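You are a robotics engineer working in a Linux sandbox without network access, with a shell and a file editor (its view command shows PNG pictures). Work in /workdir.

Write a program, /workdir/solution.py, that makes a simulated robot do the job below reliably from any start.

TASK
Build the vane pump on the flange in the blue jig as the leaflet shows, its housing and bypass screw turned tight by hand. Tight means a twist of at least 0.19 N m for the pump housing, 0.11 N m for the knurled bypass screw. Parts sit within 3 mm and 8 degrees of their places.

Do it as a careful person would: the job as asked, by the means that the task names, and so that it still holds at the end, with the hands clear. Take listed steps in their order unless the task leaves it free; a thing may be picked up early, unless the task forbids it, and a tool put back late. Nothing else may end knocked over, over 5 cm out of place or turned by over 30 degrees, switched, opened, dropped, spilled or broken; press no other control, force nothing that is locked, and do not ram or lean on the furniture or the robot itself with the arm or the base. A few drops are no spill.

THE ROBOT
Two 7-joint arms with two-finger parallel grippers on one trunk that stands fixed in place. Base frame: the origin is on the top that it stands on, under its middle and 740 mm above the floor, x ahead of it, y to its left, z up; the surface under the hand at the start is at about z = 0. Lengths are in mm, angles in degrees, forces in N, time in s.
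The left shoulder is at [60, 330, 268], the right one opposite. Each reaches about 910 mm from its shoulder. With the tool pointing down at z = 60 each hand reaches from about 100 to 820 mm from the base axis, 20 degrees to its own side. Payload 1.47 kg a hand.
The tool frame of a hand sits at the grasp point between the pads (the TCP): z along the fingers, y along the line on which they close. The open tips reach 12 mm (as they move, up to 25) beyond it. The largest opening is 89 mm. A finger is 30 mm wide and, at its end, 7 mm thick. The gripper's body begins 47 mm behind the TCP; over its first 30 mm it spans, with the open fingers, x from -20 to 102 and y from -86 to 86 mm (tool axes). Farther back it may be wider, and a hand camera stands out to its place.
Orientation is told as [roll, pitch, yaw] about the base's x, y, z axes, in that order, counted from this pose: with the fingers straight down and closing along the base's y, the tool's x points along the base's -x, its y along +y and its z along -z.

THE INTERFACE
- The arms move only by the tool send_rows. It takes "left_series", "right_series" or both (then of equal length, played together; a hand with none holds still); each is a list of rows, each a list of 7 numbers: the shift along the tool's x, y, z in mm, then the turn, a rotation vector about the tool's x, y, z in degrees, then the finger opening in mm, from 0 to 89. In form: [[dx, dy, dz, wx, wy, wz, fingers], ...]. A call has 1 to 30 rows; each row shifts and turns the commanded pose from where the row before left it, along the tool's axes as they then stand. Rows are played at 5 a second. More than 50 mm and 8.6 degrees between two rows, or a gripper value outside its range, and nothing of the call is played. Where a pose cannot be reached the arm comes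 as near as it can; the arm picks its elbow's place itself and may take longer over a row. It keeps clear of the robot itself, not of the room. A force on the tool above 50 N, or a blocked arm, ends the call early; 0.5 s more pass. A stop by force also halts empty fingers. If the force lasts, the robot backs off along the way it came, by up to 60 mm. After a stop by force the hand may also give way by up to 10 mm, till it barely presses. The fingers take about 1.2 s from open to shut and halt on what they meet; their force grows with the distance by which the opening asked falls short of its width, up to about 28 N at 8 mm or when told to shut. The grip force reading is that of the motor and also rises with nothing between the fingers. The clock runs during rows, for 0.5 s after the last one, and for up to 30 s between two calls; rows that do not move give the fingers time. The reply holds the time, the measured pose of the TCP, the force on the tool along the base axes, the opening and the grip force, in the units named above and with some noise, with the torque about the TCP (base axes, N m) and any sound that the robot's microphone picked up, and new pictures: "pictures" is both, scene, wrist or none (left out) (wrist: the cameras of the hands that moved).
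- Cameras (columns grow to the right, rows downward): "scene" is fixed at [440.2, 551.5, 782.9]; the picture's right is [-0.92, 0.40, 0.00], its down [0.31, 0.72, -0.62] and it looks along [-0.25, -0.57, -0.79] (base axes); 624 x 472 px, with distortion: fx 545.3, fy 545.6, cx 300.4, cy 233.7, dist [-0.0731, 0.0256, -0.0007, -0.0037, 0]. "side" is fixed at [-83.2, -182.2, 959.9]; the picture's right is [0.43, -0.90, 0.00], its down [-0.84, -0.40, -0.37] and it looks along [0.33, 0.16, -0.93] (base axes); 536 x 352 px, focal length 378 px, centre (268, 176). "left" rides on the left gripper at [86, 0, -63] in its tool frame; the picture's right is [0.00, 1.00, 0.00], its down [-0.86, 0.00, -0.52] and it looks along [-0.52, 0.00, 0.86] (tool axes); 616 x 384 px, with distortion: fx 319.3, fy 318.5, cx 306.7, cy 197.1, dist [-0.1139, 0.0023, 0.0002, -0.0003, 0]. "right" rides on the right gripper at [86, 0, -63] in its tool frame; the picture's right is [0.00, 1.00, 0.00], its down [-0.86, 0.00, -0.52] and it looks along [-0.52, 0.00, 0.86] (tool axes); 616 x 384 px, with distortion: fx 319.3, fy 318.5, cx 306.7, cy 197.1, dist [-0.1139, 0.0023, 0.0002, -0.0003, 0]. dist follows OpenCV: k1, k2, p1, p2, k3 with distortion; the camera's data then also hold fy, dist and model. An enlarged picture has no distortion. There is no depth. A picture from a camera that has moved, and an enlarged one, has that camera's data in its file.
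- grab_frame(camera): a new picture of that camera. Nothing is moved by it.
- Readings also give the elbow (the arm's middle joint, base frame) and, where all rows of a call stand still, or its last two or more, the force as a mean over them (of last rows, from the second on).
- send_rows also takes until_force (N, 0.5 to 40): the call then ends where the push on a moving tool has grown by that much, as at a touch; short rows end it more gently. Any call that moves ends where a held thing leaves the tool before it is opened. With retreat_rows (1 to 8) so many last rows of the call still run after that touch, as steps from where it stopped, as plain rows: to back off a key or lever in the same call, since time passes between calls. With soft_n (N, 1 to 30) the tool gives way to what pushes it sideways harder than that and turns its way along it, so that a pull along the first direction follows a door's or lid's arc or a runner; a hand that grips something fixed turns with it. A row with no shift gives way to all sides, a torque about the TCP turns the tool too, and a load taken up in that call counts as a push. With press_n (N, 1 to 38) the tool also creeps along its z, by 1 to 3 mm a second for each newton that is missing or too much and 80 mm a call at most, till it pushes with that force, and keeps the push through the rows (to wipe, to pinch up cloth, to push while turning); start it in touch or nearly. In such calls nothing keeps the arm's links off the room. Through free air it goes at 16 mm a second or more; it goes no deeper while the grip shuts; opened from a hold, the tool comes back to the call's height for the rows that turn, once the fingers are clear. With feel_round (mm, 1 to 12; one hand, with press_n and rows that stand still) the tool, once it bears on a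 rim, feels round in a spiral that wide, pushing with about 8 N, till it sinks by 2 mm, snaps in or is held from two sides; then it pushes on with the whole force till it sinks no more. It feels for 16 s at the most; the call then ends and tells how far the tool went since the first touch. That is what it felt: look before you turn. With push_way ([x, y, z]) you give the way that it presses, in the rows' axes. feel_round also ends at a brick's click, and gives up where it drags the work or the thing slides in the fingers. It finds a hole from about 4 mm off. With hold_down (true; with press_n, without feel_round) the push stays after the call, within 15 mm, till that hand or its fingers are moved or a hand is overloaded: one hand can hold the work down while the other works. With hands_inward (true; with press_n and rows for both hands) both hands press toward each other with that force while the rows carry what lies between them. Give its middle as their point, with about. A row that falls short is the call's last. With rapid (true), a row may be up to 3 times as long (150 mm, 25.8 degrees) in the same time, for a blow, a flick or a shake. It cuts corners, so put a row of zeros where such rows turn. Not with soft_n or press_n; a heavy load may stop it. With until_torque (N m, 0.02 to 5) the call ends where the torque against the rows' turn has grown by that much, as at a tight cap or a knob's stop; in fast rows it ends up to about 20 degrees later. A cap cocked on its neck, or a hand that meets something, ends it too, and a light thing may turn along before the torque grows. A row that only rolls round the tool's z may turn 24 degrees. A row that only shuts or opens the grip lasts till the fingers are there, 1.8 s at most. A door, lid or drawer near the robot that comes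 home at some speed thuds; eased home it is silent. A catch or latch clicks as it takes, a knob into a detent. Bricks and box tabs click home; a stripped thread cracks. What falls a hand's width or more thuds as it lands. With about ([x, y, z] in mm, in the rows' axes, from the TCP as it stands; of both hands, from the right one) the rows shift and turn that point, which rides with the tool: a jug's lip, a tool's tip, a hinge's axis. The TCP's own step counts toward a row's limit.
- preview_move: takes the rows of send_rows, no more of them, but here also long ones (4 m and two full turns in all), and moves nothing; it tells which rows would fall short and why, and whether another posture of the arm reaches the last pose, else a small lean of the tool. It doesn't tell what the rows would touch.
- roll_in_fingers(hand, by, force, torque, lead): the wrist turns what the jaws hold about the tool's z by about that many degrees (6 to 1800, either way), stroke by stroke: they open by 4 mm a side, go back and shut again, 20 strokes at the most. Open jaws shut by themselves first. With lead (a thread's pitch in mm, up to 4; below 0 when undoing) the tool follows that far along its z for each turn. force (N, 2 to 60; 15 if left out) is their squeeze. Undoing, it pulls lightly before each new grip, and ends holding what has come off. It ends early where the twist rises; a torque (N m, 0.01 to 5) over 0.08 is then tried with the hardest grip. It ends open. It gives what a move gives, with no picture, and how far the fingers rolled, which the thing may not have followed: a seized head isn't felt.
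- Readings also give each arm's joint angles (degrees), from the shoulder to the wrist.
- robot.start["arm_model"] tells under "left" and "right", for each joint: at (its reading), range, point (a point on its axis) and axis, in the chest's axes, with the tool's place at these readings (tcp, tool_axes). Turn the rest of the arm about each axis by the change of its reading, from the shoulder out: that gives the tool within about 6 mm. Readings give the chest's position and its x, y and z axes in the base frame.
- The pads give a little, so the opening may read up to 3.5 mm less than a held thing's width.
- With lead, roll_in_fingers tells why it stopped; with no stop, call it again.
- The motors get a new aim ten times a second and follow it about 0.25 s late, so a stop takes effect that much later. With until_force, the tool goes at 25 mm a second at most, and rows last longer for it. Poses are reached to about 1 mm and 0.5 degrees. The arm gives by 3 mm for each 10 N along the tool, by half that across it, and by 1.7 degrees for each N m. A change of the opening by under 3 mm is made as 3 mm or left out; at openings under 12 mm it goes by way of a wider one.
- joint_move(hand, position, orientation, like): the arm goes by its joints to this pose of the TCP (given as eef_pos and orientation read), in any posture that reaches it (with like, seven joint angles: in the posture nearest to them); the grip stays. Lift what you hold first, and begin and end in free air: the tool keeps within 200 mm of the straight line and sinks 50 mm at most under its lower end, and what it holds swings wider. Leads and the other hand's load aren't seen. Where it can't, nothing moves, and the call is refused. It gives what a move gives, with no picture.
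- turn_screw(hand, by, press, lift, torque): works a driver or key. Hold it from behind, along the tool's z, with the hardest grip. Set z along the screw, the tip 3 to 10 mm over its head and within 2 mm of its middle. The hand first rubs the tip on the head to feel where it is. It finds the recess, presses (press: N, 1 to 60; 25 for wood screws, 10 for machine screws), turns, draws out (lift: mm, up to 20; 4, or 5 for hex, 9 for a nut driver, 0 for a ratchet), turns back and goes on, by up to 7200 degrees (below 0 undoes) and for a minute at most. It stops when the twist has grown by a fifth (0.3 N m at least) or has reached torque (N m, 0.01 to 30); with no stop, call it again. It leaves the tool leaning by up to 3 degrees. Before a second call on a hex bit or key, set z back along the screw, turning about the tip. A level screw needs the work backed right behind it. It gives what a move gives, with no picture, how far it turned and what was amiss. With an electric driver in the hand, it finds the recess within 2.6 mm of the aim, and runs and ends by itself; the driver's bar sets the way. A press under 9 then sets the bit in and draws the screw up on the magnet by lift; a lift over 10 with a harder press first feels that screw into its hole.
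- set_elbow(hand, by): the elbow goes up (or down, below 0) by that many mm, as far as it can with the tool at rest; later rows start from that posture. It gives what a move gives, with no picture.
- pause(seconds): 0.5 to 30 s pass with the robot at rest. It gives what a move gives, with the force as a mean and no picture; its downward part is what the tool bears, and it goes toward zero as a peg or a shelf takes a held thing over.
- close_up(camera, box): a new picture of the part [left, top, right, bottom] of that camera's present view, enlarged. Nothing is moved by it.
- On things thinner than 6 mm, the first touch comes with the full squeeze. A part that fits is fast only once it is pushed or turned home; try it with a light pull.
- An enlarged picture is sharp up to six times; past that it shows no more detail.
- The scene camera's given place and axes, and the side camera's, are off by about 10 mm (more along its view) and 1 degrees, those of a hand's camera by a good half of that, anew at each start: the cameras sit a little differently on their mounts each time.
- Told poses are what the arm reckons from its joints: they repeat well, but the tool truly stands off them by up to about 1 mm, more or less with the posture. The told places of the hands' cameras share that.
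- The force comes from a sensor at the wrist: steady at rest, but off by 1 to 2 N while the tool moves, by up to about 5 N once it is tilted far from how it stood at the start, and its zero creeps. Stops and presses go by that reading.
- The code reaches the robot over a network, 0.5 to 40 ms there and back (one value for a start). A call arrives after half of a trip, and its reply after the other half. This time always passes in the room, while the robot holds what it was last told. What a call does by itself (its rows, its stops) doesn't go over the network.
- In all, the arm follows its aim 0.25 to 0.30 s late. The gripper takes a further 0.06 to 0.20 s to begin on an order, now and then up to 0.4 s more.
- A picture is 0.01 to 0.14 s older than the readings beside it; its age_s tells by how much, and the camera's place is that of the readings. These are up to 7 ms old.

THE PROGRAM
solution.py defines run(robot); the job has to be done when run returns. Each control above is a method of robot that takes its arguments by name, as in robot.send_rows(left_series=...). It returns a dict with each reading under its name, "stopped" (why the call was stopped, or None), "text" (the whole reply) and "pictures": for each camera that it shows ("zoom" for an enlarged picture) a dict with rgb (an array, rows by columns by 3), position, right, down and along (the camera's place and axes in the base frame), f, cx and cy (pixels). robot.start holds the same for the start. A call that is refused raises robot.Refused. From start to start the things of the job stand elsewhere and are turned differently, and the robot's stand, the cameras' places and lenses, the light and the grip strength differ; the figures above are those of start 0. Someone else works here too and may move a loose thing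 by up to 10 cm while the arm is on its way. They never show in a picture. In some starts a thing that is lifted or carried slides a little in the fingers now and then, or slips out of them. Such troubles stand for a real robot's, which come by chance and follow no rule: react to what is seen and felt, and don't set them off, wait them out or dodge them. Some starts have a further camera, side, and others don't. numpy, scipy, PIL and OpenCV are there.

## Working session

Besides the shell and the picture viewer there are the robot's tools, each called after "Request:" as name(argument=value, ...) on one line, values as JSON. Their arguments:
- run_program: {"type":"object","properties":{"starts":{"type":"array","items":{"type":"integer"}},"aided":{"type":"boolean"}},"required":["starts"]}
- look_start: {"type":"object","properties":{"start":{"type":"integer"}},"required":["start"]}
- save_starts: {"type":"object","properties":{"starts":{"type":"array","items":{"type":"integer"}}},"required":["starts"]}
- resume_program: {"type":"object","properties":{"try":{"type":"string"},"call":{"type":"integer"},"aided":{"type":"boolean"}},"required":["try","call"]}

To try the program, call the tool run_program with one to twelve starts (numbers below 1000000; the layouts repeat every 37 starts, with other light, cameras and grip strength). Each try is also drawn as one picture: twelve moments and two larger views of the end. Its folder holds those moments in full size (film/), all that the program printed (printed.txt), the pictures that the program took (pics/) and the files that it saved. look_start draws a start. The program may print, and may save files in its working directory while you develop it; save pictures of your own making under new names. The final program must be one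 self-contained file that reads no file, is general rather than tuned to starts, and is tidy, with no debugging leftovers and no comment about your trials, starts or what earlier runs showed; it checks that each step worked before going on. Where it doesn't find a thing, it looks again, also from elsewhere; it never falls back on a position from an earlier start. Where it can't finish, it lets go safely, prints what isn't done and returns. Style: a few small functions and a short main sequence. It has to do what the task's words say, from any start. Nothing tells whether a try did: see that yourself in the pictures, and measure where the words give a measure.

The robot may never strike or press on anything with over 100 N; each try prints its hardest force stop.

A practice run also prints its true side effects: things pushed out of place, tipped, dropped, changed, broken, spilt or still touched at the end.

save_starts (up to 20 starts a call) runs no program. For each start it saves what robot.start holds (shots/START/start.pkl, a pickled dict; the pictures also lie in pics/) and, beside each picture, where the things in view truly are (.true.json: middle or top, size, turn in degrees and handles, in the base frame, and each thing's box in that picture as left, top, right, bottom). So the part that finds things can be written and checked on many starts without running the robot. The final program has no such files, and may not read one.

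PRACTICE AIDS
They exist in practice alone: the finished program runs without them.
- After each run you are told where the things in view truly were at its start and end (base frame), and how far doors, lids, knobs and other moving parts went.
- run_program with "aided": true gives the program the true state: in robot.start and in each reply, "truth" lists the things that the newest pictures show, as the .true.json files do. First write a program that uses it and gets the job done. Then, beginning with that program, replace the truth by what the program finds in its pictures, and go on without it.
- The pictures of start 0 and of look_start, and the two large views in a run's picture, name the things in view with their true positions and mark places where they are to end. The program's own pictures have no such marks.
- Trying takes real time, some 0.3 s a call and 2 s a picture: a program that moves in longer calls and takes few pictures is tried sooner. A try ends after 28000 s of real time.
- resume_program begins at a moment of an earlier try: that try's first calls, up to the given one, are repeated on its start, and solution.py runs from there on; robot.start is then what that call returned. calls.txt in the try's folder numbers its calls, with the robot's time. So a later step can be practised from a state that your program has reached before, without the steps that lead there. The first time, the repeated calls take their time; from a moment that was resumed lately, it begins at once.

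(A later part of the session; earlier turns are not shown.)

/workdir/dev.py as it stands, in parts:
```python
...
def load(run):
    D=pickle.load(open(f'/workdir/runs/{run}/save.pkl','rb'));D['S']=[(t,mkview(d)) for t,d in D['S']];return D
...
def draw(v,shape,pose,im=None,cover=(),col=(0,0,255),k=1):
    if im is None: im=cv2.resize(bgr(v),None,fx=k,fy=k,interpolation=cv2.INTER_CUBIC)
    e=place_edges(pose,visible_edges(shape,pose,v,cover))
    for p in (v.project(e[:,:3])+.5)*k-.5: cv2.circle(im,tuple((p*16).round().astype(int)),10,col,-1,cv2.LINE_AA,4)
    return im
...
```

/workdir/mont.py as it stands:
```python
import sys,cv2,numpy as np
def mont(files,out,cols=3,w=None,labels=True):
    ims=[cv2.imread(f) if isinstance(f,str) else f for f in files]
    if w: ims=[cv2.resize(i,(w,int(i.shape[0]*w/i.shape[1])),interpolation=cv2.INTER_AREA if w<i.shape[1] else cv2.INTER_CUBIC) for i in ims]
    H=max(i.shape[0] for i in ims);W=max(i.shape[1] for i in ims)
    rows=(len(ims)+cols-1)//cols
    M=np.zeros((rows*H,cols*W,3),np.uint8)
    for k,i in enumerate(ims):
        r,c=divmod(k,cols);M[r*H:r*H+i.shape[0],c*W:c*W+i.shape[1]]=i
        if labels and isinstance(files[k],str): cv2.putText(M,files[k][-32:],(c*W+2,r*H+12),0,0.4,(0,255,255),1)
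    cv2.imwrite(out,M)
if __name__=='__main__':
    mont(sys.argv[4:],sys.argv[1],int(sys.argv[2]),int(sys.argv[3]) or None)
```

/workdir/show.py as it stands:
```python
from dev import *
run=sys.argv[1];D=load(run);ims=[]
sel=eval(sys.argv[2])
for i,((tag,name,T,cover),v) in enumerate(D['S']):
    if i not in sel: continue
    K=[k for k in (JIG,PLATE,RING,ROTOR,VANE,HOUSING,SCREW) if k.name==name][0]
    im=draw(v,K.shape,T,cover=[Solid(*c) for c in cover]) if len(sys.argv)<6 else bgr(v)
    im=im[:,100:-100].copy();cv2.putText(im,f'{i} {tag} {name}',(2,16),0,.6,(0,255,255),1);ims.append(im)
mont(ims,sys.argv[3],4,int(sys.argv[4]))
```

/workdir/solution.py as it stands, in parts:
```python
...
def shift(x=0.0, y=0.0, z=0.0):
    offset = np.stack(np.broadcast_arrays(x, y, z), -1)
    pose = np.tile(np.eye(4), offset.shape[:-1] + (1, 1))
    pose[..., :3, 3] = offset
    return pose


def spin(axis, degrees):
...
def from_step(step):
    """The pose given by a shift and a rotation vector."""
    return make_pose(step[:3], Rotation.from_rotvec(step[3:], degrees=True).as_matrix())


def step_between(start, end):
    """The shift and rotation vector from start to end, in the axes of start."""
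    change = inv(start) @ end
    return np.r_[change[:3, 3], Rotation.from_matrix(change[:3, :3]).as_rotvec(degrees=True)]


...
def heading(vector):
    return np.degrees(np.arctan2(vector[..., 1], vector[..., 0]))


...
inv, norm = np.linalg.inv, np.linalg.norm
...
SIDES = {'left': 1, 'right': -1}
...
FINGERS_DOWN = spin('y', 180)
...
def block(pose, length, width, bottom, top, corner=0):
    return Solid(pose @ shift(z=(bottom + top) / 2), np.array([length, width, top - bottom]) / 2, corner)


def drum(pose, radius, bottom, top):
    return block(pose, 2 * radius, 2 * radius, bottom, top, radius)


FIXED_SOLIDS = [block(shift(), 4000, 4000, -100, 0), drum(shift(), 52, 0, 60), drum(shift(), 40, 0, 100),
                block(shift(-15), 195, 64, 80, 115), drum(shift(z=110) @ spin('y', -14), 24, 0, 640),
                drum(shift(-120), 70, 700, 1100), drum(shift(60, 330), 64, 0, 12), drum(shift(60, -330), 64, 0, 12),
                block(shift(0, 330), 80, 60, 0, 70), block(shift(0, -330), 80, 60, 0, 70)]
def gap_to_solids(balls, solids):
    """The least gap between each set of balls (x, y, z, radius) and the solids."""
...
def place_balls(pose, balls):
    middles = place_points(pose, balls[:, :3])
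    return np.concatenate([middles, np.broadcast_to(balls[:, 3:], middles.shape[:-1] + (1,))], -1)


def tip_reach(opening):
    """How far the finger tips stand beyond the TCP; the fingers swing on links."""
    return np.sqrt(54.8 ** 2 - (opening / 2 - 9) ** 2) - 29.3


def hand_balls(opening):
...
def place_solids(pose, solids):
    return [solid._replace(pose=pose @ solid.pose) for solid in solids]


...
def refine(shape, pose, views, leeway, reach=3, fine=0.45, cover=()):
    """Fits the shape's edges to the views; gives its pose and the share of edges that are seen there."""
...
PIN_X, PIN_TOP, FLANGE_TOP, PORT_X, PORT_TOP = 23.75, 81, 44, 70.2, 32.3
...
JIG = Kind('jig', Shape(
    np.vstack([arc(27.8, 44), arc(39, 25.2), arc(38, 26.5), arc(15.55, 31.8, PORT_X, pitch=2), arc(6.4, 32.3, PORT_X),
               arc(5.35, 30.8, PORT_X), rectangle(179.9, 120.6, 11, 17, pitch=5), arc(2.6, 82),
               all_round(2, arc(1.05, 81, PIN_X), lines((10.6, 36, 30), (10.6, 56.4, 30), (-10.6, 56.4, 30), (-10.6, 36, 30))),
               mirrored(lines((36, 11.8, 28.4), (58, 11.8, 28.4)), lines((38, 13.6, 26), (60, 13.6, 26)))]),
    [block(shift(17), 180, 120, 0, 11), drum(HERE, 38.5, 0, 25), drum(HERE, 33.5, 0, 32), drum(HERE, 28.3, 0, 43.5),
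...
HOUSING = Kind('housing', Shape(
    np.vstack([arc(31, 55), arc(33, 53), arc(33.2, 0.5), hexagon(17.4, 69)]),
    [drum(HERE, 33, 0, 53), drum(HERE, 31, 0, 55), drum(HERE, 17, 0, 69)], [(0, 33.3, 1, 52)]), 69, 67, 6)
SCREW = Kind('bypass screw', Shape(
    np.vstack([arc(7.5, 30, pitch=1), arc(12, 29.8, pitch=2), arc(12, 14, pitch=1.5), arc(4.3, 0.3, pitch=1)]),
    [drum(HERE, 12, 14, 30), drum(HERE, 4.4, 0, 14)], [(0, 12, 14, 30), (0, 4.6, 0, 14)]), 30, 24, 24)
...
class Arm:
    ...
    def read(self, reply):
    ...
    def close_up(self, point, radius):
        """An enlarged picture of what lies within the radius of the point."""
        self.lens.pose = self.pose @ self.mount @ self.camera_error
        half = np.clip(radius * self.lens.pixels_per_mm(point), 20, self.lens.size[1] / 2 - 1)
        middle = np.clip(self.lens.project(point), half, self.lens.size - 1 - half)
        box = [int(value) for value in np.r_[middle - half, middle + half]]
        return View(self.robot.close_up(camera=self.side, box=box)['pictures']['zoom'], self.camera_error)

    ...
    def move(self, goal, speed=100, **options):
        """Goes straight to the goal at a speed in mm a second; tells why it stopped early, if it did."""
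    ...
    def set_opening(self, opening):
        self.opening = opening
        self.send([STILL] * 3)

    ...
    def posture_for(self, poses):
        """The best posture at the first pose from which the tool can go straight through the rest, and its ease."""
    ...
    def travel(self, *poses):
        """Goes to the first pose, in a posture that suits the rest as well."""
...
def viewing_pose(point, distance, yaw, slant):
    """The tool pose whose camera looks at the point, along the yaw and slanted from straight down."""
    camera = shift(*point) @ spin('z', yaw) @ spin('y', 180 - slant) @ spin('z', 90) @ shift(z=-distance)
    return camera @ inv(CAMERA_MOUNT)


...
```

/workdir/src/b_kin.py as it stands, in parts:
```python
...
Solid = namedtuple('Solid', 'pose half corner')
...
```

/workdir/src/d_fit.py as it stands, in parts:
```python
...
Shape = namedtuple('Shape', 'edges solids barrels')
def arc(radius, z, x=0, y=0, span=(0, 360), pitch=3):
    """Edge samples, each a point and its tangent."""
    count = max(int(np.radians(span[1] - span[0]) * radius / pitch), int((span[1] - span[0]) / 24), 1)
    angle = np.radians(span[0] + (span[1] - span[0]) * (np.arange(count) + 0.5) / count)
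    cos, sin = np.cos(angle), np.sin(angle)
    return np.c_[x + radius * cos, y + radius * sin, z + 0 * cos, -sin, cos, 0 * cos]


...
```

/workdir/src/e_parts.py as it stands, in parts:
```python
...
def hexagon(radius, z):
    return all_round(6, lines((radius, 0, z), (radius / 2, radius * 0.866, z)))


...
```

```bash
cd /workdir
cat > head_t.py <<'EOF'

import pickle
class Bench:
    def solids(s): return FIXED_SOLIDS+[block(shift(400)@spin('y',30)@shift(150),300,1000,-100,310),block(shift(250),600,1200,0,35),drum(shift(250,30),34,0,103),block(shift(1200),1000,3000,0,2000)]
S=[]
def keep(tag,v): S.append((tag,{k:a for k,a in v.__dict__.items() if k!='tones'}));pickle.dump(dict(S=S),open('save.pkl','wb'))
def begin(robot):
    np.set_printoptions(precision=2,suppress=True,linewidth=170)
    b=Bench();robot.start['pictures']={s:robot.grab_frame(camera=s)['pictures'][s] for s in SIDES}
    L=Arm(robot,'left',b);A=Arm(robot,'right',b);L.other=A;A.other=L
    L.camera_error=from_step(np.array([-1.17,0.21,4.24,-0.39,0.38,0.48]));A.camera_error=from_step(np.array([-4.75,-2.74,0.61,-0.24,0.13,-0.07]))
    return L,A
def tr(A,name):
    r=A.robot.grab_frame(camera=A.side);print([(t['centre'],t['yaw'],t['tilt'],t['foot_top_z']) for t in r['truth'] if name in t['name']])
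def show(A,st=None): print(A.pose[:3,3],round(heading(-A.pose[:3,0]),1),A.force,A.moment,A.width,A.joints[6],st and st[:90])
EOF
cat > /tmp/t2.py <<'EOF'
def run(robot):
    L,A=begin(robot)
    A.move(shift(z=70)@A.aim)
    for yaw in (-90,0,90):
        A.travel(viewing_pose((250,30,80),170,yaw,31));keep(('on','housing',shift(249.5,30,33.3)@spin('z',32),()),A.close_up(np.array((250,30,70.)),55))
    for yaw,sl in ((-39,31),(51,31),(141,31),(-129,10)):
        A.travel(viewing_pose((277,-256,20),170,yaw,sl));keep(('lying','bypass screw',shift(277,-256,20)@spin('z',-39)@spin('x',90)@shift(z=-15),()),A.close_up(np.array((277,-256,20.)),28))
EOF
cat src/*.py head_t.py /tmp/t2.py > solution.py; tail -2 runs/017_start0/calls.txt
```

```text
274 440.6 s roll_in_fingers
275 440.7 s grab_frame
```

Request:
resume_program(try="017_start0", call=274, aided=true)

```text
start 0: the program ran to its end; ended at 476 s after 22 calls; force stops 0; side effects: none; picture: runs/018_start0/film.png
truly, at the start (base frame, mm): carbon end plate middle [250.0, 318.0, 13.0], turned 176.0 degrees; slotted rotor middle [23.0, 200.0, 11.0], turned 97.0 degrees; cam ring middle [342.0, 46.0, 11.0], turned 49.0 degrees; carbon vane middle [190.0, -184.0, 19.0], turned 7.0 degrees; carbon vane middle [195.0, -224.0, 19.0], turned 7.0 degrees; carbon vane middle [199.0, -264.0, 19.0], turned 7.0 degrees; carbon vane middle [204.0, -303.0, 19.0], turned 7.0 degrees; carbon end plate middle [127.0, 21.0, 5.0], turned -1.0 degrees; pump housing middle [346.0, -117.0, 38.0], turned -59.0 degrees; knurled bypass screw middle [277.0, -256.0, 20.0], turned -39.0 degrees; leaflet middle [513.0, -60.0, 133.0], turned -91.0 degrees; kitting board middle [250.0, -238.0, 12.0], turned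 -83.0 degrees; brass elbow middle [541.0, -476.0, 12.0], turned -83.0 degrees; kitting board middle [250.0, 231.0, 4.0], turned -92.0 degrees; brass elbow middle [590.0, -476.0, 12.0], turned 167.0 degrees; brass elbow middle [541.0, -525.0, 12.0], turned 178.0 degrees
truly, at the end (base frame, mm): pump housing middle [250.0, 30.0, 68.0], turned 32.0 degrees; knurled bypass screw middle [277.0, -256.0, 20.0], turned -39.0 degrees; kitting board middle [250.0, -238.0, 12.0], turned -83.0 degrees; leaflet middle [513.0, -60.0, 133.0], turned -91.0 degrees; brass elbow middle [541.0, -525.0, 12.0], turned 178.0 degrees; parts bin middle [590.0, -500.0, 30.0], turned -90.0 degrees; brass elbow middle [590.0, -525.0, 12.0], turned 47.0 degrees
```

```bash
cd /workdir && python show.py 018_start0 "range(8)" pics/m18.png 300
```

```text
(no output)
```

View /workdir/pics/m18.png

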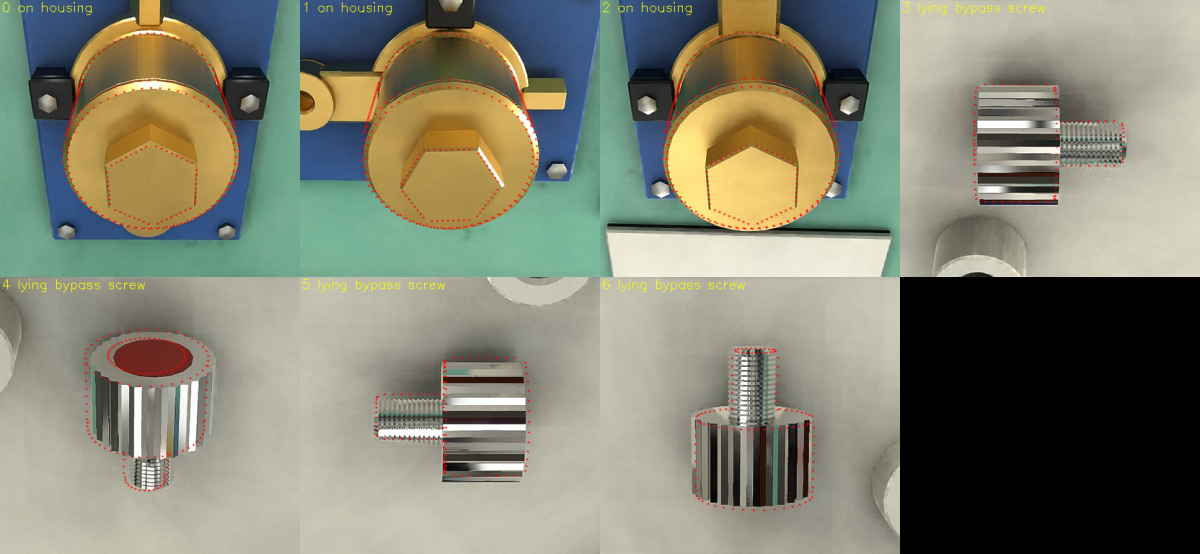

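```bash
cd /workdir && cat > /tmp/t2.py <<'EOF'
def fingers(A):
    return [block(A.pose@shift(0,s*(A.width/2+7)),32,15,-50,tip_reach(A.width)+.5) for s in(1,-1)]
def look(A,K,T,rad,tag,cover=(),lee=(3,3),at=None):
    v=A.close_up((T@shift(z=K.height*.6))[:3,3] if at is None else at,rad);T2,sh=refine(K.shape,T,[v],lee,cover=cover);keep((tag,K.name,T2,[tuple(c) for c in cover]),v);print(tag,K.name,step_between(T,T2),round(sh,2));return T2
def run(robot):
    L,A=begin(robot);J=shift(249.5,30.5)@spin('z',-90)
    T=shift(277,-256,20)@spin('z',-39)@spin('x',90)@shift(z=-15)
    best=[]
    for az in (90,-90):
      for tilt in (40,-40,60,-60):
        g=shift(z=22)@spin('z',az)@FINGERS_DOWN@spin('y',tilt)
        G=T@g
        if G[2,2]>0: continue
        up=np.sign(G[2,0]);th=np.radians(90-abs(tilt))
        off=max(15-(10-3.5*np.cos(th))/np.sin(th),0)
        g=g@shift(up*off,0,3.5-25.4);G=T@g
        gap=gap_to_solids(place_balls(G,hand_balls(36)),[block(shift(),2000,2000,0,8)])
        e=A.posture_for([shift(z=90)@G,G@shift(z=-50),G])[1]
        seat=max([J@shift(PORT_X,0,PORT_TOP)@spin('z',a) for a in (90,-90)],key=lambda s:-(s@g)[:3,2]@J[:3,0])
        e2=A.posture_for([shift(z=90)@seat@g,seat@g])[1]
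        print(az,tilt,up,off,gap,e,e2)
        if gap>1: best.append((min(e,e2),g,seat))
    e,g,seat=max(best,key=lambda b:b[0]);A.set_opening(38)
    A.travel(shift(z=90)@T@g,T@g@shift(z=-50),T@g);A.move(T@g@shift(z=-50))
    T=look(A,SCREW,T,28,'pick',lee=(3,.03,3,.3,5,.01))
    show(A,A.move(T@g,until_force=6));A.set_opening(14);show(A);tr(A,'screw')
    look(A,SCREW,A.pose@inv(g),28,'held',fingers(A),(1,2))
    A.move(shift(z=90)@A.aim);tr(A,'screw')
    look(A,SCREW,A.pose@inv(g),28,'held',fingers(A),(1,2))
    A.travel(shift(z=90)@seat@g,seat@g);A.move(shift(z=25)@seat@g);tr(A,'screw')
    J2=look(A,JIG,J,45,'jig',fingers(A)+place_solids(J@shift(z=33),HOUSING.shape.solids)+place_solids(A.pose@inv(g),SCREW.shape.solids),(2,2,.03,.1,.1,.5),seat[:3,3])
    seat=J2@inv(J)@seat;A.move(shift(z=3)@seat@g);tr(A,'screw');print(seat[:3,3])
    for z in np.arange(1,-11,-1.5):
        st=A.move(shift(z=z)@seat@g,speed=5);show(A,st);print('    ',z,(A.pose@inv(g))[2,3]-PORT_TOP)
        if A.force[2]>6 or st: break
    tr(A,'screw');look(A,SCREW,A.pose@inv(g),35,'down',fingers(A),(1,2))
    A.set_opening(36);tr(A,'screw');A.move(A.aim@shift(z=-50));tr(A,'screw')
    look(A,SCREW,seat@shift(z=-4),30,'after',(),(1,1,4,2,2,.1))
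EOF
cat src/*.py head_t.py /tmp/t2.py > solution.py; tail -2 runs/018_start0/calls.txt
```

```text
295 475.6 s joint_move
296 475.6 s close_up
```

Request:
resume_program(try="018_start0", call=290, aided=true)

```text
start 0: the program ran to its end; ended at 505 s after 36 calls; force stops 0; side effects: none; picture: runs/019_start0/film.png
truly, at the start (base frame, mm): carbon end plate middle [250.0, 318.0, 13.0], turned 176.0 degrees; slotted rotor middle [23.0, 200.0, 11.0], turned 97.0 degrees; cam ring middle [342.0, 46.0, 11.0], turned 49.0 degrees; carbon vane middle [190.0, -184.0, 19.0], turned 7.0 degrees; carbon vane middle [195.0, -224.0, 19.0], turned 7.0 degrees; carbon vane middle [199.0, -264.0, 19.0], turned 7.0 degrees; carbon vane middle [204.0, -303.0, 19.0], turned 7.0 degrees; carbon end plate middle [127.0, 21.0, 5.0], turned -1.0 degrees; pump housing middle [346.0, -117.0, 38.0], turned -59.0 degrees; knurled bypass screw middle [277.0, -256.0, 20.0], turned -39.0 degrees; leaflet middle [513.0, -60.0, 133.0], turned -91.0 degrees; kitting board middle [250.0, -238.0, 12.0], turned -83.0 degrees; brass elbow middle [541.0, -476.0, 12.0], turned -83.0 degrees; kitting board middle [250.0, 231.0, 4.0], turned -92.0 degrees; brass elbow middle [590.0, -476.0, 12.0], turned 167.0 degrees; brass elbow middle [541.0, -525.0, 12.0], turned 178.0 degrees
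truly, at the end (base frame, mm): pump housing middle [250.0, 30.0, 68.0], turned 32.0 degrees; knurled bypass screw middle [255.0, -129.0, 12.0], turned -39.0 degrees; kitting board middle [250.0, -238.0, 12.0], turned -83.0 degrees; leaflet middle [513.0, -60.0, 133.0], turned -91.0 degrees; kitting board middle [250.0, 231.0, 4.0], turned -92.0 degrees
90 40 -1.0 4.882775815797693 -13.7802550554219 0.46950893769408514 0.7562902646199465
90 60 -1.0 1.0621778264910695 3.5888984777011395 0.5962875836086231 0.7227395537710858
-90 -40 1.0 4.882775815797693 3.461911393843579 0.5882969124793992 0.932725132761711
-90 -60 1.0 1.0621778264910695 3.58889847770115 0.3264912149496233 0.8133355583758908
pick bypass screw [-0.94  0.   -1.48 -0.08  1.28  0.  ] 0.96
[ 267.4 -268.3   40.2] 52.5 [ 0.8 -0.2 -0.5] [0.04 0.1  0.06] 38.1 -24.9 None
[ 267.3 -268.3   40.2] 52.5 [ 0.7 -0.1 -0.5] [0.03 0.12 0.07] 25.3 -24.9 None
[([277.0, -256.0, 20.0], -39.0, 90, [8.0, 32.0])]
held bypass screw [-0.45 -0.91  0.67  0.25 -0.08  0.  ] 0.98
[([277.0, -255.0, 110.0], -39.0, 90, [98.0, 122.0])]
held bypass screw [-0.54 -0.84  0.35  0.32 -0.52  0.  ] 0.99
[([250.0, -39.0, 73.0], 180.0, 1, [57.0, 88.0])]
jig jig [-0.89 -0.67  0.   -0.02  0.01 -0.3 ] 0.68
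[([248.0, -39.0, 51.0], 180.0, 1, [36.0, 66.0])]
[248.47 -38.81  32.29]
[248.1 -58.5  65.7] -90.6 [ 1.2 -0.2 -1. ] [0.04 0.1  0.16] 25.3 -17.9 None
     1.0 1.3700984736076265
[248.1 -58.4  64.4] -90.6 [ 1.2 -0.2 -1. ] [0.04 0.11 0.16] 25.3 -18.1 None
     -0.5 0.07009847360762933
[248.  -58.4  63.3] -90.5 [ 0.9 -0.7  2.9] [0.13 0.09 0.14] 25.3 -18.5 None
     -2.0 -0.9617748793154313
[248.  -58.5  63.2] -90.4 [ 0.8 -1.   5.7] [0.19 0.09 0.15] 25.3 -18.7 None
     -3.5 -0.9932077681404188
[248.  -58.6  63.1] -90.4 [ 0.6 -1.3  8.4] [0.23 0.09 0.14] 25.3 -18.9 None
     -5.0 -1.0241773389406283
[([249.0, -39.0, 47.0], 180.0, 1, [32.0, 62.0])]
down bypass screw [ 0.28 -2.11  0.95  1.85  0.32  0.  ] 0.94
[([255.0, -129.0, 12.0], -39.0, 90, [-3.0, 27.0])]
[([255.0, -129.0, 12.0], -39.0, 90, [-4.0, 27.0])]
after bypass screw [ 0.23 -0.08  1.19  0.33 -0.24 -0.  ] 0.35
```

```bash
cd /workdir
cp /tmp/t2.py tail_screw.py; sed -n '305,330p' runs/019_start0/calls.txt | tr '\n' ';'; python show.py 019_start0 "[0,2,3,4]" pics/m19.png 330
```

```text
305 484.3 s close_up;306 486.5 s joint_move;307 488.5 s joint_move;308 490.5 s joint_move;309 492.4 s joint_move;310 494.0 s send_rows;311 494.0 s grab_frame;312 494.0 s close_up;313 495.5 s send_rows;314 495.5 s grab_frame;315 496.7 s send_rows;316 497.9 s send_rows;317 499.0 s send_rows;318 500.2 s send_rows;319 501.3 s send_rows;320 501.3 s grab_frame;321 501.4 s close_up;322 503.4 s send_rows;323 503.4 s grab_frame;324 504.8 s send_rows;325 504.8 s grab_frame;326 504.9 s close_up;
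```

View /workdir/pics/m19.png

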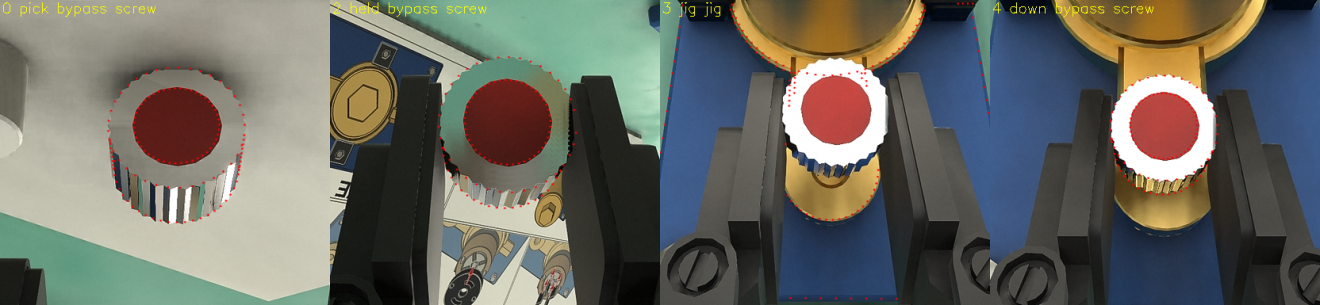

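```bash
cd /workdir && cat > /tmp/t2.py <<'EOF'
def run(robot):
    L,A=begin(robot);A.opening=14;P=A.aim
    def said(r): print({k:v for k,v in r.items() if not k.startswith(('left','right','chest','truth','text'))})
    A.move(shift(z=-3.5)@P,speed=10)
    r=robot.send_rows(right_series=[[0,0,0,0,0,0,14]]*10,press_n=6,feel_round=3,push_way=(-A.pose[2,:3]).tolist());show(A,A.read(r));said(r);tr(A,'screw')
    A.aim=A.pose
    A.move(shift(z=.1)@A.aim);show(A)
    A.move(shift(z=10)@A.aim,speed=10,until_force=5);show(A);tr(A,'screw')
    P=shift(1.2,-1.1)@P;A.move(P);show(A);tr(A,'screw')
    for z in np.arange(-3,-15,-1.5):
        st=A.move(shift(z=z)@P,speed=5);show(A,st)
        if A.force[2]>4 or st: break
    tr(A,'screw')
    A.move(shift(z=1.5)@A.aim);show(A)
    A.set_opening(30);tr(A,'screw');A.set_opening(38);A.move(A.aim@shift(z=-50));tr(A,'screw')
EOF
cat src/*.py head_t.py /tmp/t2.py > solution.py
```

```text
(no output)
```

Request:
resume_program(try="019_start0", call=313, aided=true)

```text
start 0: the program ran to its end; ended at 516 s after 21 calls; force stops 0; side effects: none; picture: runs/020_start0/film.png
truly, at the start (base frame, mm): carbon end plate middle [250.0, 318.0, 13.0], turned 176.0 degrees; slotted rotor middle [23.0, 200.0, 11.0], turned 97.0 degrees; cam ring middle [342.0, 46.0, 11.0], turned 49.0 degrees; carbon vane middle [190.0, -184.0, 19.0], turned 7.0 degrees; carbon vane middle [195.0, -224.0, 19.0], turned 7.0 degrees; carbon vane middle [199.0, -264.0, 19.0], turned 7.0 degrees; carbon vane middle [204.0, -303.0, 19.0], turned 7.0 degrees; carbon end plate middle [127.0, 21.0, 5.0], turned -1.0 degrees; pump housing middle [346.0, -117.0, 38.0], turned -59.0 degrees; knurled bypass screw middle [277.0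, -256.0, 20.0], turned -39.0 degrees; leaflet middle [513.0, -60.0, 133.0], turned -91.0 degrees; kitting board middle [250.0, -238.0, 12.0], turned -83.0 degrees; brass elbow middle [541.0, -476.0, 12.0], turned -83.0 degrees; kitting board middle [250.0, 231.0, 4.0], turned -92.0 degrees; brass elbow middle [590.0, -476.0, 12.0], turned 167.0 degrees; brass elbow middle [541.0, -525.0, 12.0], turned 178.0 degrees
truly, at the end (base frame, mm): pump housing middle [250.0, 30.0, 68.0], turned 32.0 degrees; knurled bypass screw middle [250.0, -42.0, 39.0], turned -180.0 degrees; kitting board middle [250.0, -238.0, 12.0], turned -83.0 degrees; leaflet middle [513.0, -60.0, 133.0], turned -91.0 degrees; kitting board middle [250.0, 231.0, 4.0], turned -92.0 degrees
[249.7 -62.2  58. ] -90.2 [ 1.2 -0.4  0.4] [0.06 0.1  0.15] 24.8 -20.2 stopped in row 10 (right hand): it sank and bears again, or is held from two sides; the co
{'stopped': 'stopped in row 10 (right hand): it sank and bears again, or is held from two sides; the commanded pose is now the measured one', 'time': 501.8, 'the right tool went since the first touch': [1.4, -3.8, -5.6], 'stopped in row 10 (right hand)': 'it sank and bears again, or is held from two sides; the commanded pose is now the measured one', 'pictures': {}}
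[([250.0, -42.0, 42.0], 180.0, 2, [26.0, 57.0])]
[249.7 -62.2  58. ] -90.2 [ 1.  -0.2  0.1] [0.05 0.09 0.13] 24.8 -20.1 None
[249.6 -62.3  67.5] -90.2 [ 1.1 -0.1 -1.1] [0.04 0.1  0.13] 24.8 -18.6 None
[([250.0, -42.0, 51.0], 180.0, 2, [36.0, 67.0])]
[249.3 -59.8  66.9] -90.5 [ 1.  -0.4 -1.3] [0.1  0.09 0.13] 24.8 -17.8 None
[([250.0, -40.0, 51.0], 180.0, 2, [35.0, 66.0])]
[249.4 -59.8  64.1] -90.6 [ 1.  -0.3 -1. ] [0.05 0.09 0.13] 24.8 -18.3 None
[249.5 -59.7  63. ] -90.6 [ 1.1 -0.7 -0.6] [0.03 0.1  0.15] 24.8 -18.5 None
[249.5 -60.1  62.6] -90.7 [ 0.2 -3.2  3.1] [0.07 0.13 0.17] 24.8 -18.6 None
[249.5 -60.5  62.2] -90.6 [-0.2 -4.5  8.1] [0.15 0.13 0.16] 24.8 -18.9 None
[([250.0, -41.0, 46.0], 180.0, 2, [31.0, 62.0])]
[249.5 -60.5  62.2] -90.6 [ 1.2 -3.7  3. ] [0.05 0.09 0.13] 24.8 -18.8 None
[([250.0, -42.0, 39.0], -180.0, 0, [24.0, 54.0])]
[([250.0, -42.0, 39.0], -180.0, 0, [24.0, 54.0])]
```

```bash
cd /workdir
cat m_jig.py; python - <<'EOF'
from dev import *
D=load('014_start0');ims=[]
(tag,n,T,cov),v=D['S'][12];im=draw(v,JIG.shape,T,cover=[Solid(*c) for c in cov],k=2);ims.append(im[:420,230:850])
D=load('015_start0')
(tag,n,T,cov),v=D['S'][17];im=draw(v,JIG.shape,T,cover=[Solid(*c) for c in cov],k=2);ims.append(im[130:550,80:700])
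mont(ims,'pics/m20.png',2)
EOF
```

```text
from dev import *
def hexa(r,z,x,y,a=0): return lines(*[(x+r*np.cos(t),y+r*np.sin(t),z) for t in np.radians(a+np.arange(7)*60)])
def model(r1,z1,r2,z2,r3,z3,bx,br,bz,hr,hr2,hz2,L,W,px,pz,aw,az,pinx,pinr,pinz,sr,sz,cw,cy1,cy2,cz):
    e=[arc(r1,z1),arc(r2,z2),arc(r3,z3),arc(br,bz,bx,pitch=2.1),arc(hr,bz,bx),arc(hr2,hz2,bx),rectangle(L,W,pz,px,pitch=7.7),
       lines((38,aw,az),(57,aw,az)),lines((38,-aw,az),(57,-aw,az)),arc(pinr,pinz,pinx),arc(pinr,pinz,-pinx),arc(sr,sz),
       all_round(2,rectangle(cw,cy2-cy1,cz,0,(cy1+cy2)/2,pitch=4.4))]
    I=shift()
    s=[drum(I,28,0,42),drum(I,33,0,29),drum(I,38,0,23),drum(shift(70),15,0,30),block(shift(50),40,24,0,27),block(shift(-45),26,16,0,26),drum(I,6,0,72),drum(I,4,0,81),drum(shift(24),2,0,80),drum(shift(-24),2,0,80),block(shift(0,48),22,22,0,29),block(shift(0,-48),22,22,0,29)]
    return Shape(np.vstack(e),s,[])
par=dict(r1=27.9,z1=44,r2=33.6,z2=31,r3=38.5,z3=24,bx=70,br=15.2,bz=32,hr=6.2,hr2=5,hz2=31,L=179,W=120,px=17,pz=12,aw=12,az=28,pinx=24,pinr=1,pinz=81,sr=2.7,sz=83,cw=20,cy1=37,cy2=57,cz=31)
if __name__=='__main__':
  sh=model(**par);obs=[];CAL={}
  for run in (0,18,27):
    D=load(f'007_start{run}');C,d=D['jig']
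    for side in SIDES:
        V=[v for t,v in D['S'] if t[0]=='jig' and t[1]==side]
        T0=shift(C[0]-4,C[1]+15)@spin('z',-90);x=np.zeros(12)
        for reach in (10,10,7,7,5,4,3,2,1.5,1,1):
            for v in V:v.pose=v.told@from_step(x[:6])
            M=[match_edges(sh,T0@from_step(x[6:]),v,reach)[1] for v in V]
            def res(x):
                for v in V:v.pose=v.told@from_step(x[:6])
                return np.concatenate([m(T0@from_step(x[6:])) for m in M]+[x[:3]/50,x[3:6]/5,x[8:11]*[1,20,20]])
            o=least_squares(res,x,loss='cauchy',f_scale=reach/3);x=o.x
        res(x);T=T0@from_step(x[6:]);print(run,side,x[:6],T[:3,3],heading(T[:3,0]).round(2),np.median(abs(o.fun)).round(2))
        obs+=[(v,T) for v in V];CAL[run,side]=from_step(x[:6])
  pickle.dump(CAL,open('/tmp/cal.pkl','wb'))
  sh,Ts,st=bundle(model,par,obs,(1.5,1.5,1,1,1,.7,.7,.5,.5));print(st.std(0),st[:10])
  mont([draw(obs[i][0],sh,Ts[i],k=1.5) for i in (5,6)],'/tmp/a7.png',2)
  O=[(v,T) for (v,_),T in zip(obs,Ts)];ims=[];r=lambda a,b,s=.2:np.arange(a,b,s)
  pickle.dump([(v.__dict__,T) for v,T in O],open('/tmp/jigobs.pkl','wb'))
  for name,f,A,B in [('flange',lambda a,b:all_round(2,arc(a,b,span=(25,65)),arc(a,b,span=(115,155))),r(24,44),r(8,48)),
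    ('boss',lambda a,b:arc(a,b,70,span=(-120,120),pitch=2),r(3,19),r(8,38)),
    ('side',lambda a,b:np.vstack([lines((20,a,b),(80,a,b),pitch=5),lines((20,-a,b),(80,-a,b),pitch=5)]),r(55,65),r(-3,17)),
    ('end+',lambda a,b:lines((a,-40,b),(a,40,b),pitch=5),r(100,112),r(-3,17)),('end-',lambda a,b:lines((-a,-40,b),(-a,40,b),pitch=5),r(66,78),r(-3,17)),
    ('arm',lambda a,b:np.vstack([lines((42,a,b),(56,a,b)),lines((42,-a,b),(56,-a,b))]),r(7,17),r(8,33)),
    ('clampx',lambda a,b:all_round(2,lines((a,40,b),(a,54,b)),lines((-a,40,b),(-a,54,b))),r(6,15),r(20,36)),
    ('clampy',lambda a,b:all_round(2,lines((-8,a,b),(8,a,b))),r(33,61),r(20,38)),
    ('pin',lambda a,b:all_round(2,arc(a,b,23.8)),r(.3,4,.1),r(76,85,.1)),('shaft',lambda a,b:arc(a,b),r(1,6,.1),r(68,86,.1)),
    ('square',lambda a,b:place_edges(spin('z',45),all_round(4,lines((a,-3,b),(a,3,b),pitch=1))),r(2,7,.1),r(40,78))]:
    ims.append(cmap(consensus(O,f,A,B),A,B,name=name,top=6))
  cv2.imwrite('/tmp/a8.png',np.hstack([np.pad(i,((0,600-i.shape[0]),(0,4),(0,0))) for i in ims[:8]]))
```

View /workdir/pics/m20.png

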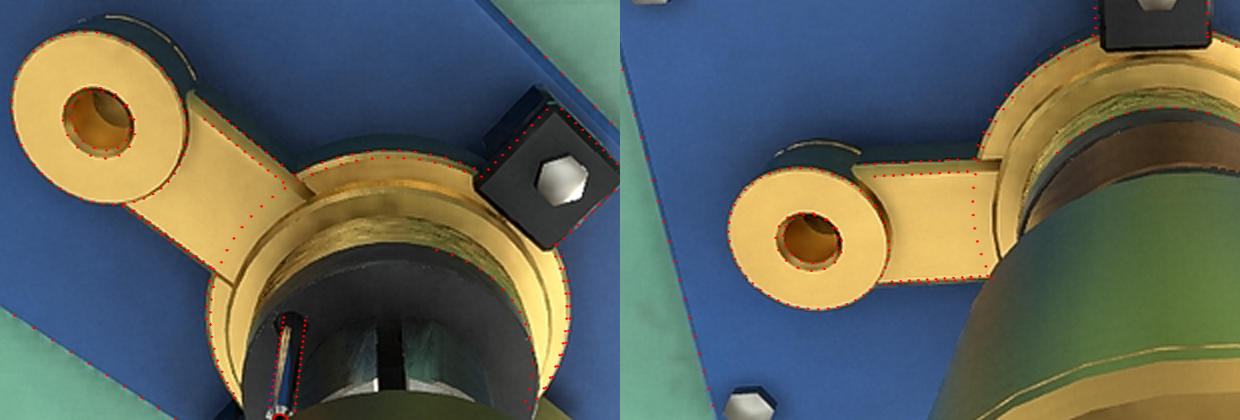

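```bash
cd /workdir && cat > /tmp/t2.py <<'EOF'
def run(robot):
    L,A=begin(robot);A.opening=38
    def said(r): print({k:v for k,v in r.items() if not k.startswith(('left','right','chest','truth','text'))})
    A.move(shift(z=90)@A.aim);A.set_opening(89)
    for p,d in (((250,-41,54),190),((250,30,102),190),((250,30,102),260),((250,-41,54),308),((250,100,102),260)):
        V=viewing_pose(p,d,0,0)
        A.travel(V) if d==190 and p[1]<0 else A.move(V)
        keep(('screw',)*4,A.close_up(np.array((250,-41,54.)),30));keep(('hous',)*4,A.close_up(np.array((250,30,102.)),40))
    G=shift(249.3,-41.5,67)@FINGERS_DOWN
    A.set_opening(36);A.travel(shift(z=90)@G,G);A.move(G,until_force=5);A.set_opening(14);show(A);tr(A,'screw')
    for tq in (.2,.2,.35,.6,1.0):
        r=robot.roll_in_fingers(hand='right',by=1800,force=15,torque=tq,lead=1.5);show(A,A.read(r));said(r);tr(A,'screw')
EOF
cat src/*.py head_t.py /tmp/t2.py > solution.py; tail -2 runs/020_start0/calls.txt
```

```text
333 516.0 s send_rows
334 516.0 s grab_frame
```

Request:
resume_program(try="020_start0", call=333, aided=true)

```text
start 0: the program ran to its end; ended at 851 s after 35 calls; force stops 0; side effects: none; picture: runs/021_start0/film.png
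truly, at the start (base frame, mm): carbon end plate middle [250.0, 318.0, 13.0], turned 176.0 degrees; slotted rotor middle [23.0, 200.0, 11.0], turned 97.0 degrees; cam ring middle [342.0, 46.0, 11.0], turned 49.0 degrees; carbon vane middle [190.0, -184.0, 19.0], turned 7.0 degrees; carbon vane middle [195.0, -224.0, 19.0], turned 7.0 degrees; carbon vane middle [199.0, -264.0, 19.0], turned 7.0 degrees; carbon vane middle [204.0, -303.0, 19.0], turned 7.0 degrees; carbon end plate middle [127.0, 21.0, 5.0], turned -1.0 degrees; pump housing middle [346.0, -117.0, 38.0], turned -59.0 degrees; knurled bypass screw middle [277.0, -256.0, 20.0], turned -39.0 degrees; leaflet middle [513.0, -60.0, 133.0], turned -91.0 degrees; kitting board middle [250.0, -238.0, 12.0], turned -83.0 degrees; brass elbow middle [541.0, -476.0, 12.0], turned -83.0 degrees; kitting board middle [250.0, 231.0, 4.0], turned -92.0 degrees; brass elbow middle [590.0, -476.0, 12.0], turned 167.0 degrees; brass elbow middle [541.0, -525.0, 12.0], turned 178.0 degrees
truly, at the end (base frame, mm): pump housing middle [250.0, 30.0, 68.0], turned 34.0 degrees; knurled bypass screw middle [250.0, -42.0, 33.0], turned -175.0 degrees; kitting board middle [250.0, -238.0, 12.0], turned -83.0 degrees; leaflet middle [513.0, -60.0, 133.0], turned -91.0 degrees; kitting board middle [250.0, 231.0, 4.0], turned -92.0 degrees
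[249.6 -41.5  67.3] 0.1 [ 1.1 -0.2 -0.5] [0.01 0.16 0.01] 23.7 -119.5 None
[([250.0, -42.0, 39.0], -180.0, 0, [24.0, 54.0])]
[250.  -41.3  69.3] 80.9 [ 1.3 -0.2 -0.3] [0.01 0.22 0.01] 56.8 152.1 None
{'stopped': None, 'time': 607.0, 'fingers rolled': 700.0, 'strokes': 7, 'pictures': {}}
[([250.0, -42.0, 37.0], -160.0, 0, [22.0, 52.0])]
[250.  -41.6  67. ] 80.4 [ 1.3 -0.1 -0.6] [ 0.    0.2  -0.01] 37.6 149.9 None
{'stopped': None, 'time': 668.4, 'fingers rolled': 900.0, 'strokes': 6, 'pictures': {}}
[([250.0, -42.0, 35.0], 19.0, 0, [20.0, 50.0])]
[250.  -41.9  67.9] 104.9 [ 1.3 -0.2 -0.9] [0.01 0.21 0.  ] 57.3 120.1 the twist at the wrist rose to the torque asked for
{'stopped': 'the twist at the wrist rose to the torque asked for', 'time': 743.4, 'fingers rolled': 634.0, 'strokes': 7, 'pictures': {}}
[([250.0, -42.0, 33.0], -180.0, 0, [18.0, 48.0])]
[250.6 -40.   66.9] 35.6 [ 1.1 -0.2 -1. ] [ 0.03  0.17 -0.01] 36.0 175.7 None
{'stopped': None, 'time': 803.2, 'fingers rolled': 790.0, 'strokes': 5, 'pictures': {}}
[([250.0, -42.0, 33.0], -180.0, 0, [18.0, 48.0])]
[250.8 -44.   65.7] 119.8 [ 1.2  0.1 -0.5] [-0.02  0.19 -0.01] 84.5 103.4 it turns too hard, or the strokes slip, at about 0.47 N m
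{'stopped': 'it turns too hard, or the strokes slip, at about 0.47 N m', 'time': 851.2, 'fingers rolled': 191.0, 'strokes': 4, 'pictures': {}}
[([250.0, -42.0, 33.0], -175.0, 0, [18.0, 48.0])]
```

```bash
cd /workdir
python - <<'EOF'
from dev import *
D=load('021_start0');ims=[]
cap=Shape(arc(7.5,0,pitch=1),[],[]);hexs=Shape(np.vstack([hexagon(17.4,0)]),[],[]);rim=Shape(arc(31,0),[],[])
for i,(t,v) in enumerate(D['S']):
    if t[0]=='screw': T,s=refine(cap,shift(249.5,-41,54.5),[v],(3,3,30,.01,.01,.01));im=draw(v,cap,T)
    else: T,s=refine(hexs,shift(249.5,30,102.5)@spin('z',32),[v],(3,3,30,.01,.01,5));im=draw(v,hexs,T)
    z=54.5 if t[0]=='screw' else 102.5;c=v.pose[:3,3];p=c+(T[:3,3]-c)*(z-c[2])/(T[2,3]-c[2])
    print(t[0],c,T[:3,3],p,s);ims.append(im[:,100:-100])
mont(ims[:4],'pics/m21.png',4,300)
EOF
```

```text
screw [246.26 -44.75 244.71] [249.73 -41.35  60.76] [249.84 -41.23  54.5 ] 1.0
hous [246.26 -44.75 244.71] [249.5   30.37  99.75] [249.44  28.95 102.5 ] 1.0
screw [247.05  25.75 293.  ] [249.68 -37.85  62.77] [249.78 -40.14  54.5 ] 1.0
hous [247.15  25.75 293.  ] [249.63  30.82 100.83] [249.61  30.77 102.5 ] 1.0
screw [246.35  25.96 363.4 ] [249.75 -38.36  65.18] [249.88 -40.66  54.5 ] 1.0
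hous [246.35  25.96 363.4 ] [249.73  30.57 101.34] [249.72  30.55 102.5 ] 1.0
screw [246.35 -45.44 363.  ] [249.81 -41.54  66.11] [249.94 -41.39  54.5 ] 1.0
hous [246.35 -45.44 363.  ] [249.81  30.03 100.88] [249.79  29.57 102.5 ] 1.0
screw [246.75  95.76 362.91] [249.59 -35.52  63.61] [249.68 -39.52  54.5 ] 1.0
hous [246.75  95.76 362.91] [249.56  31.39 101.11] [249.55  31.74 102.5 ] 1.0
```

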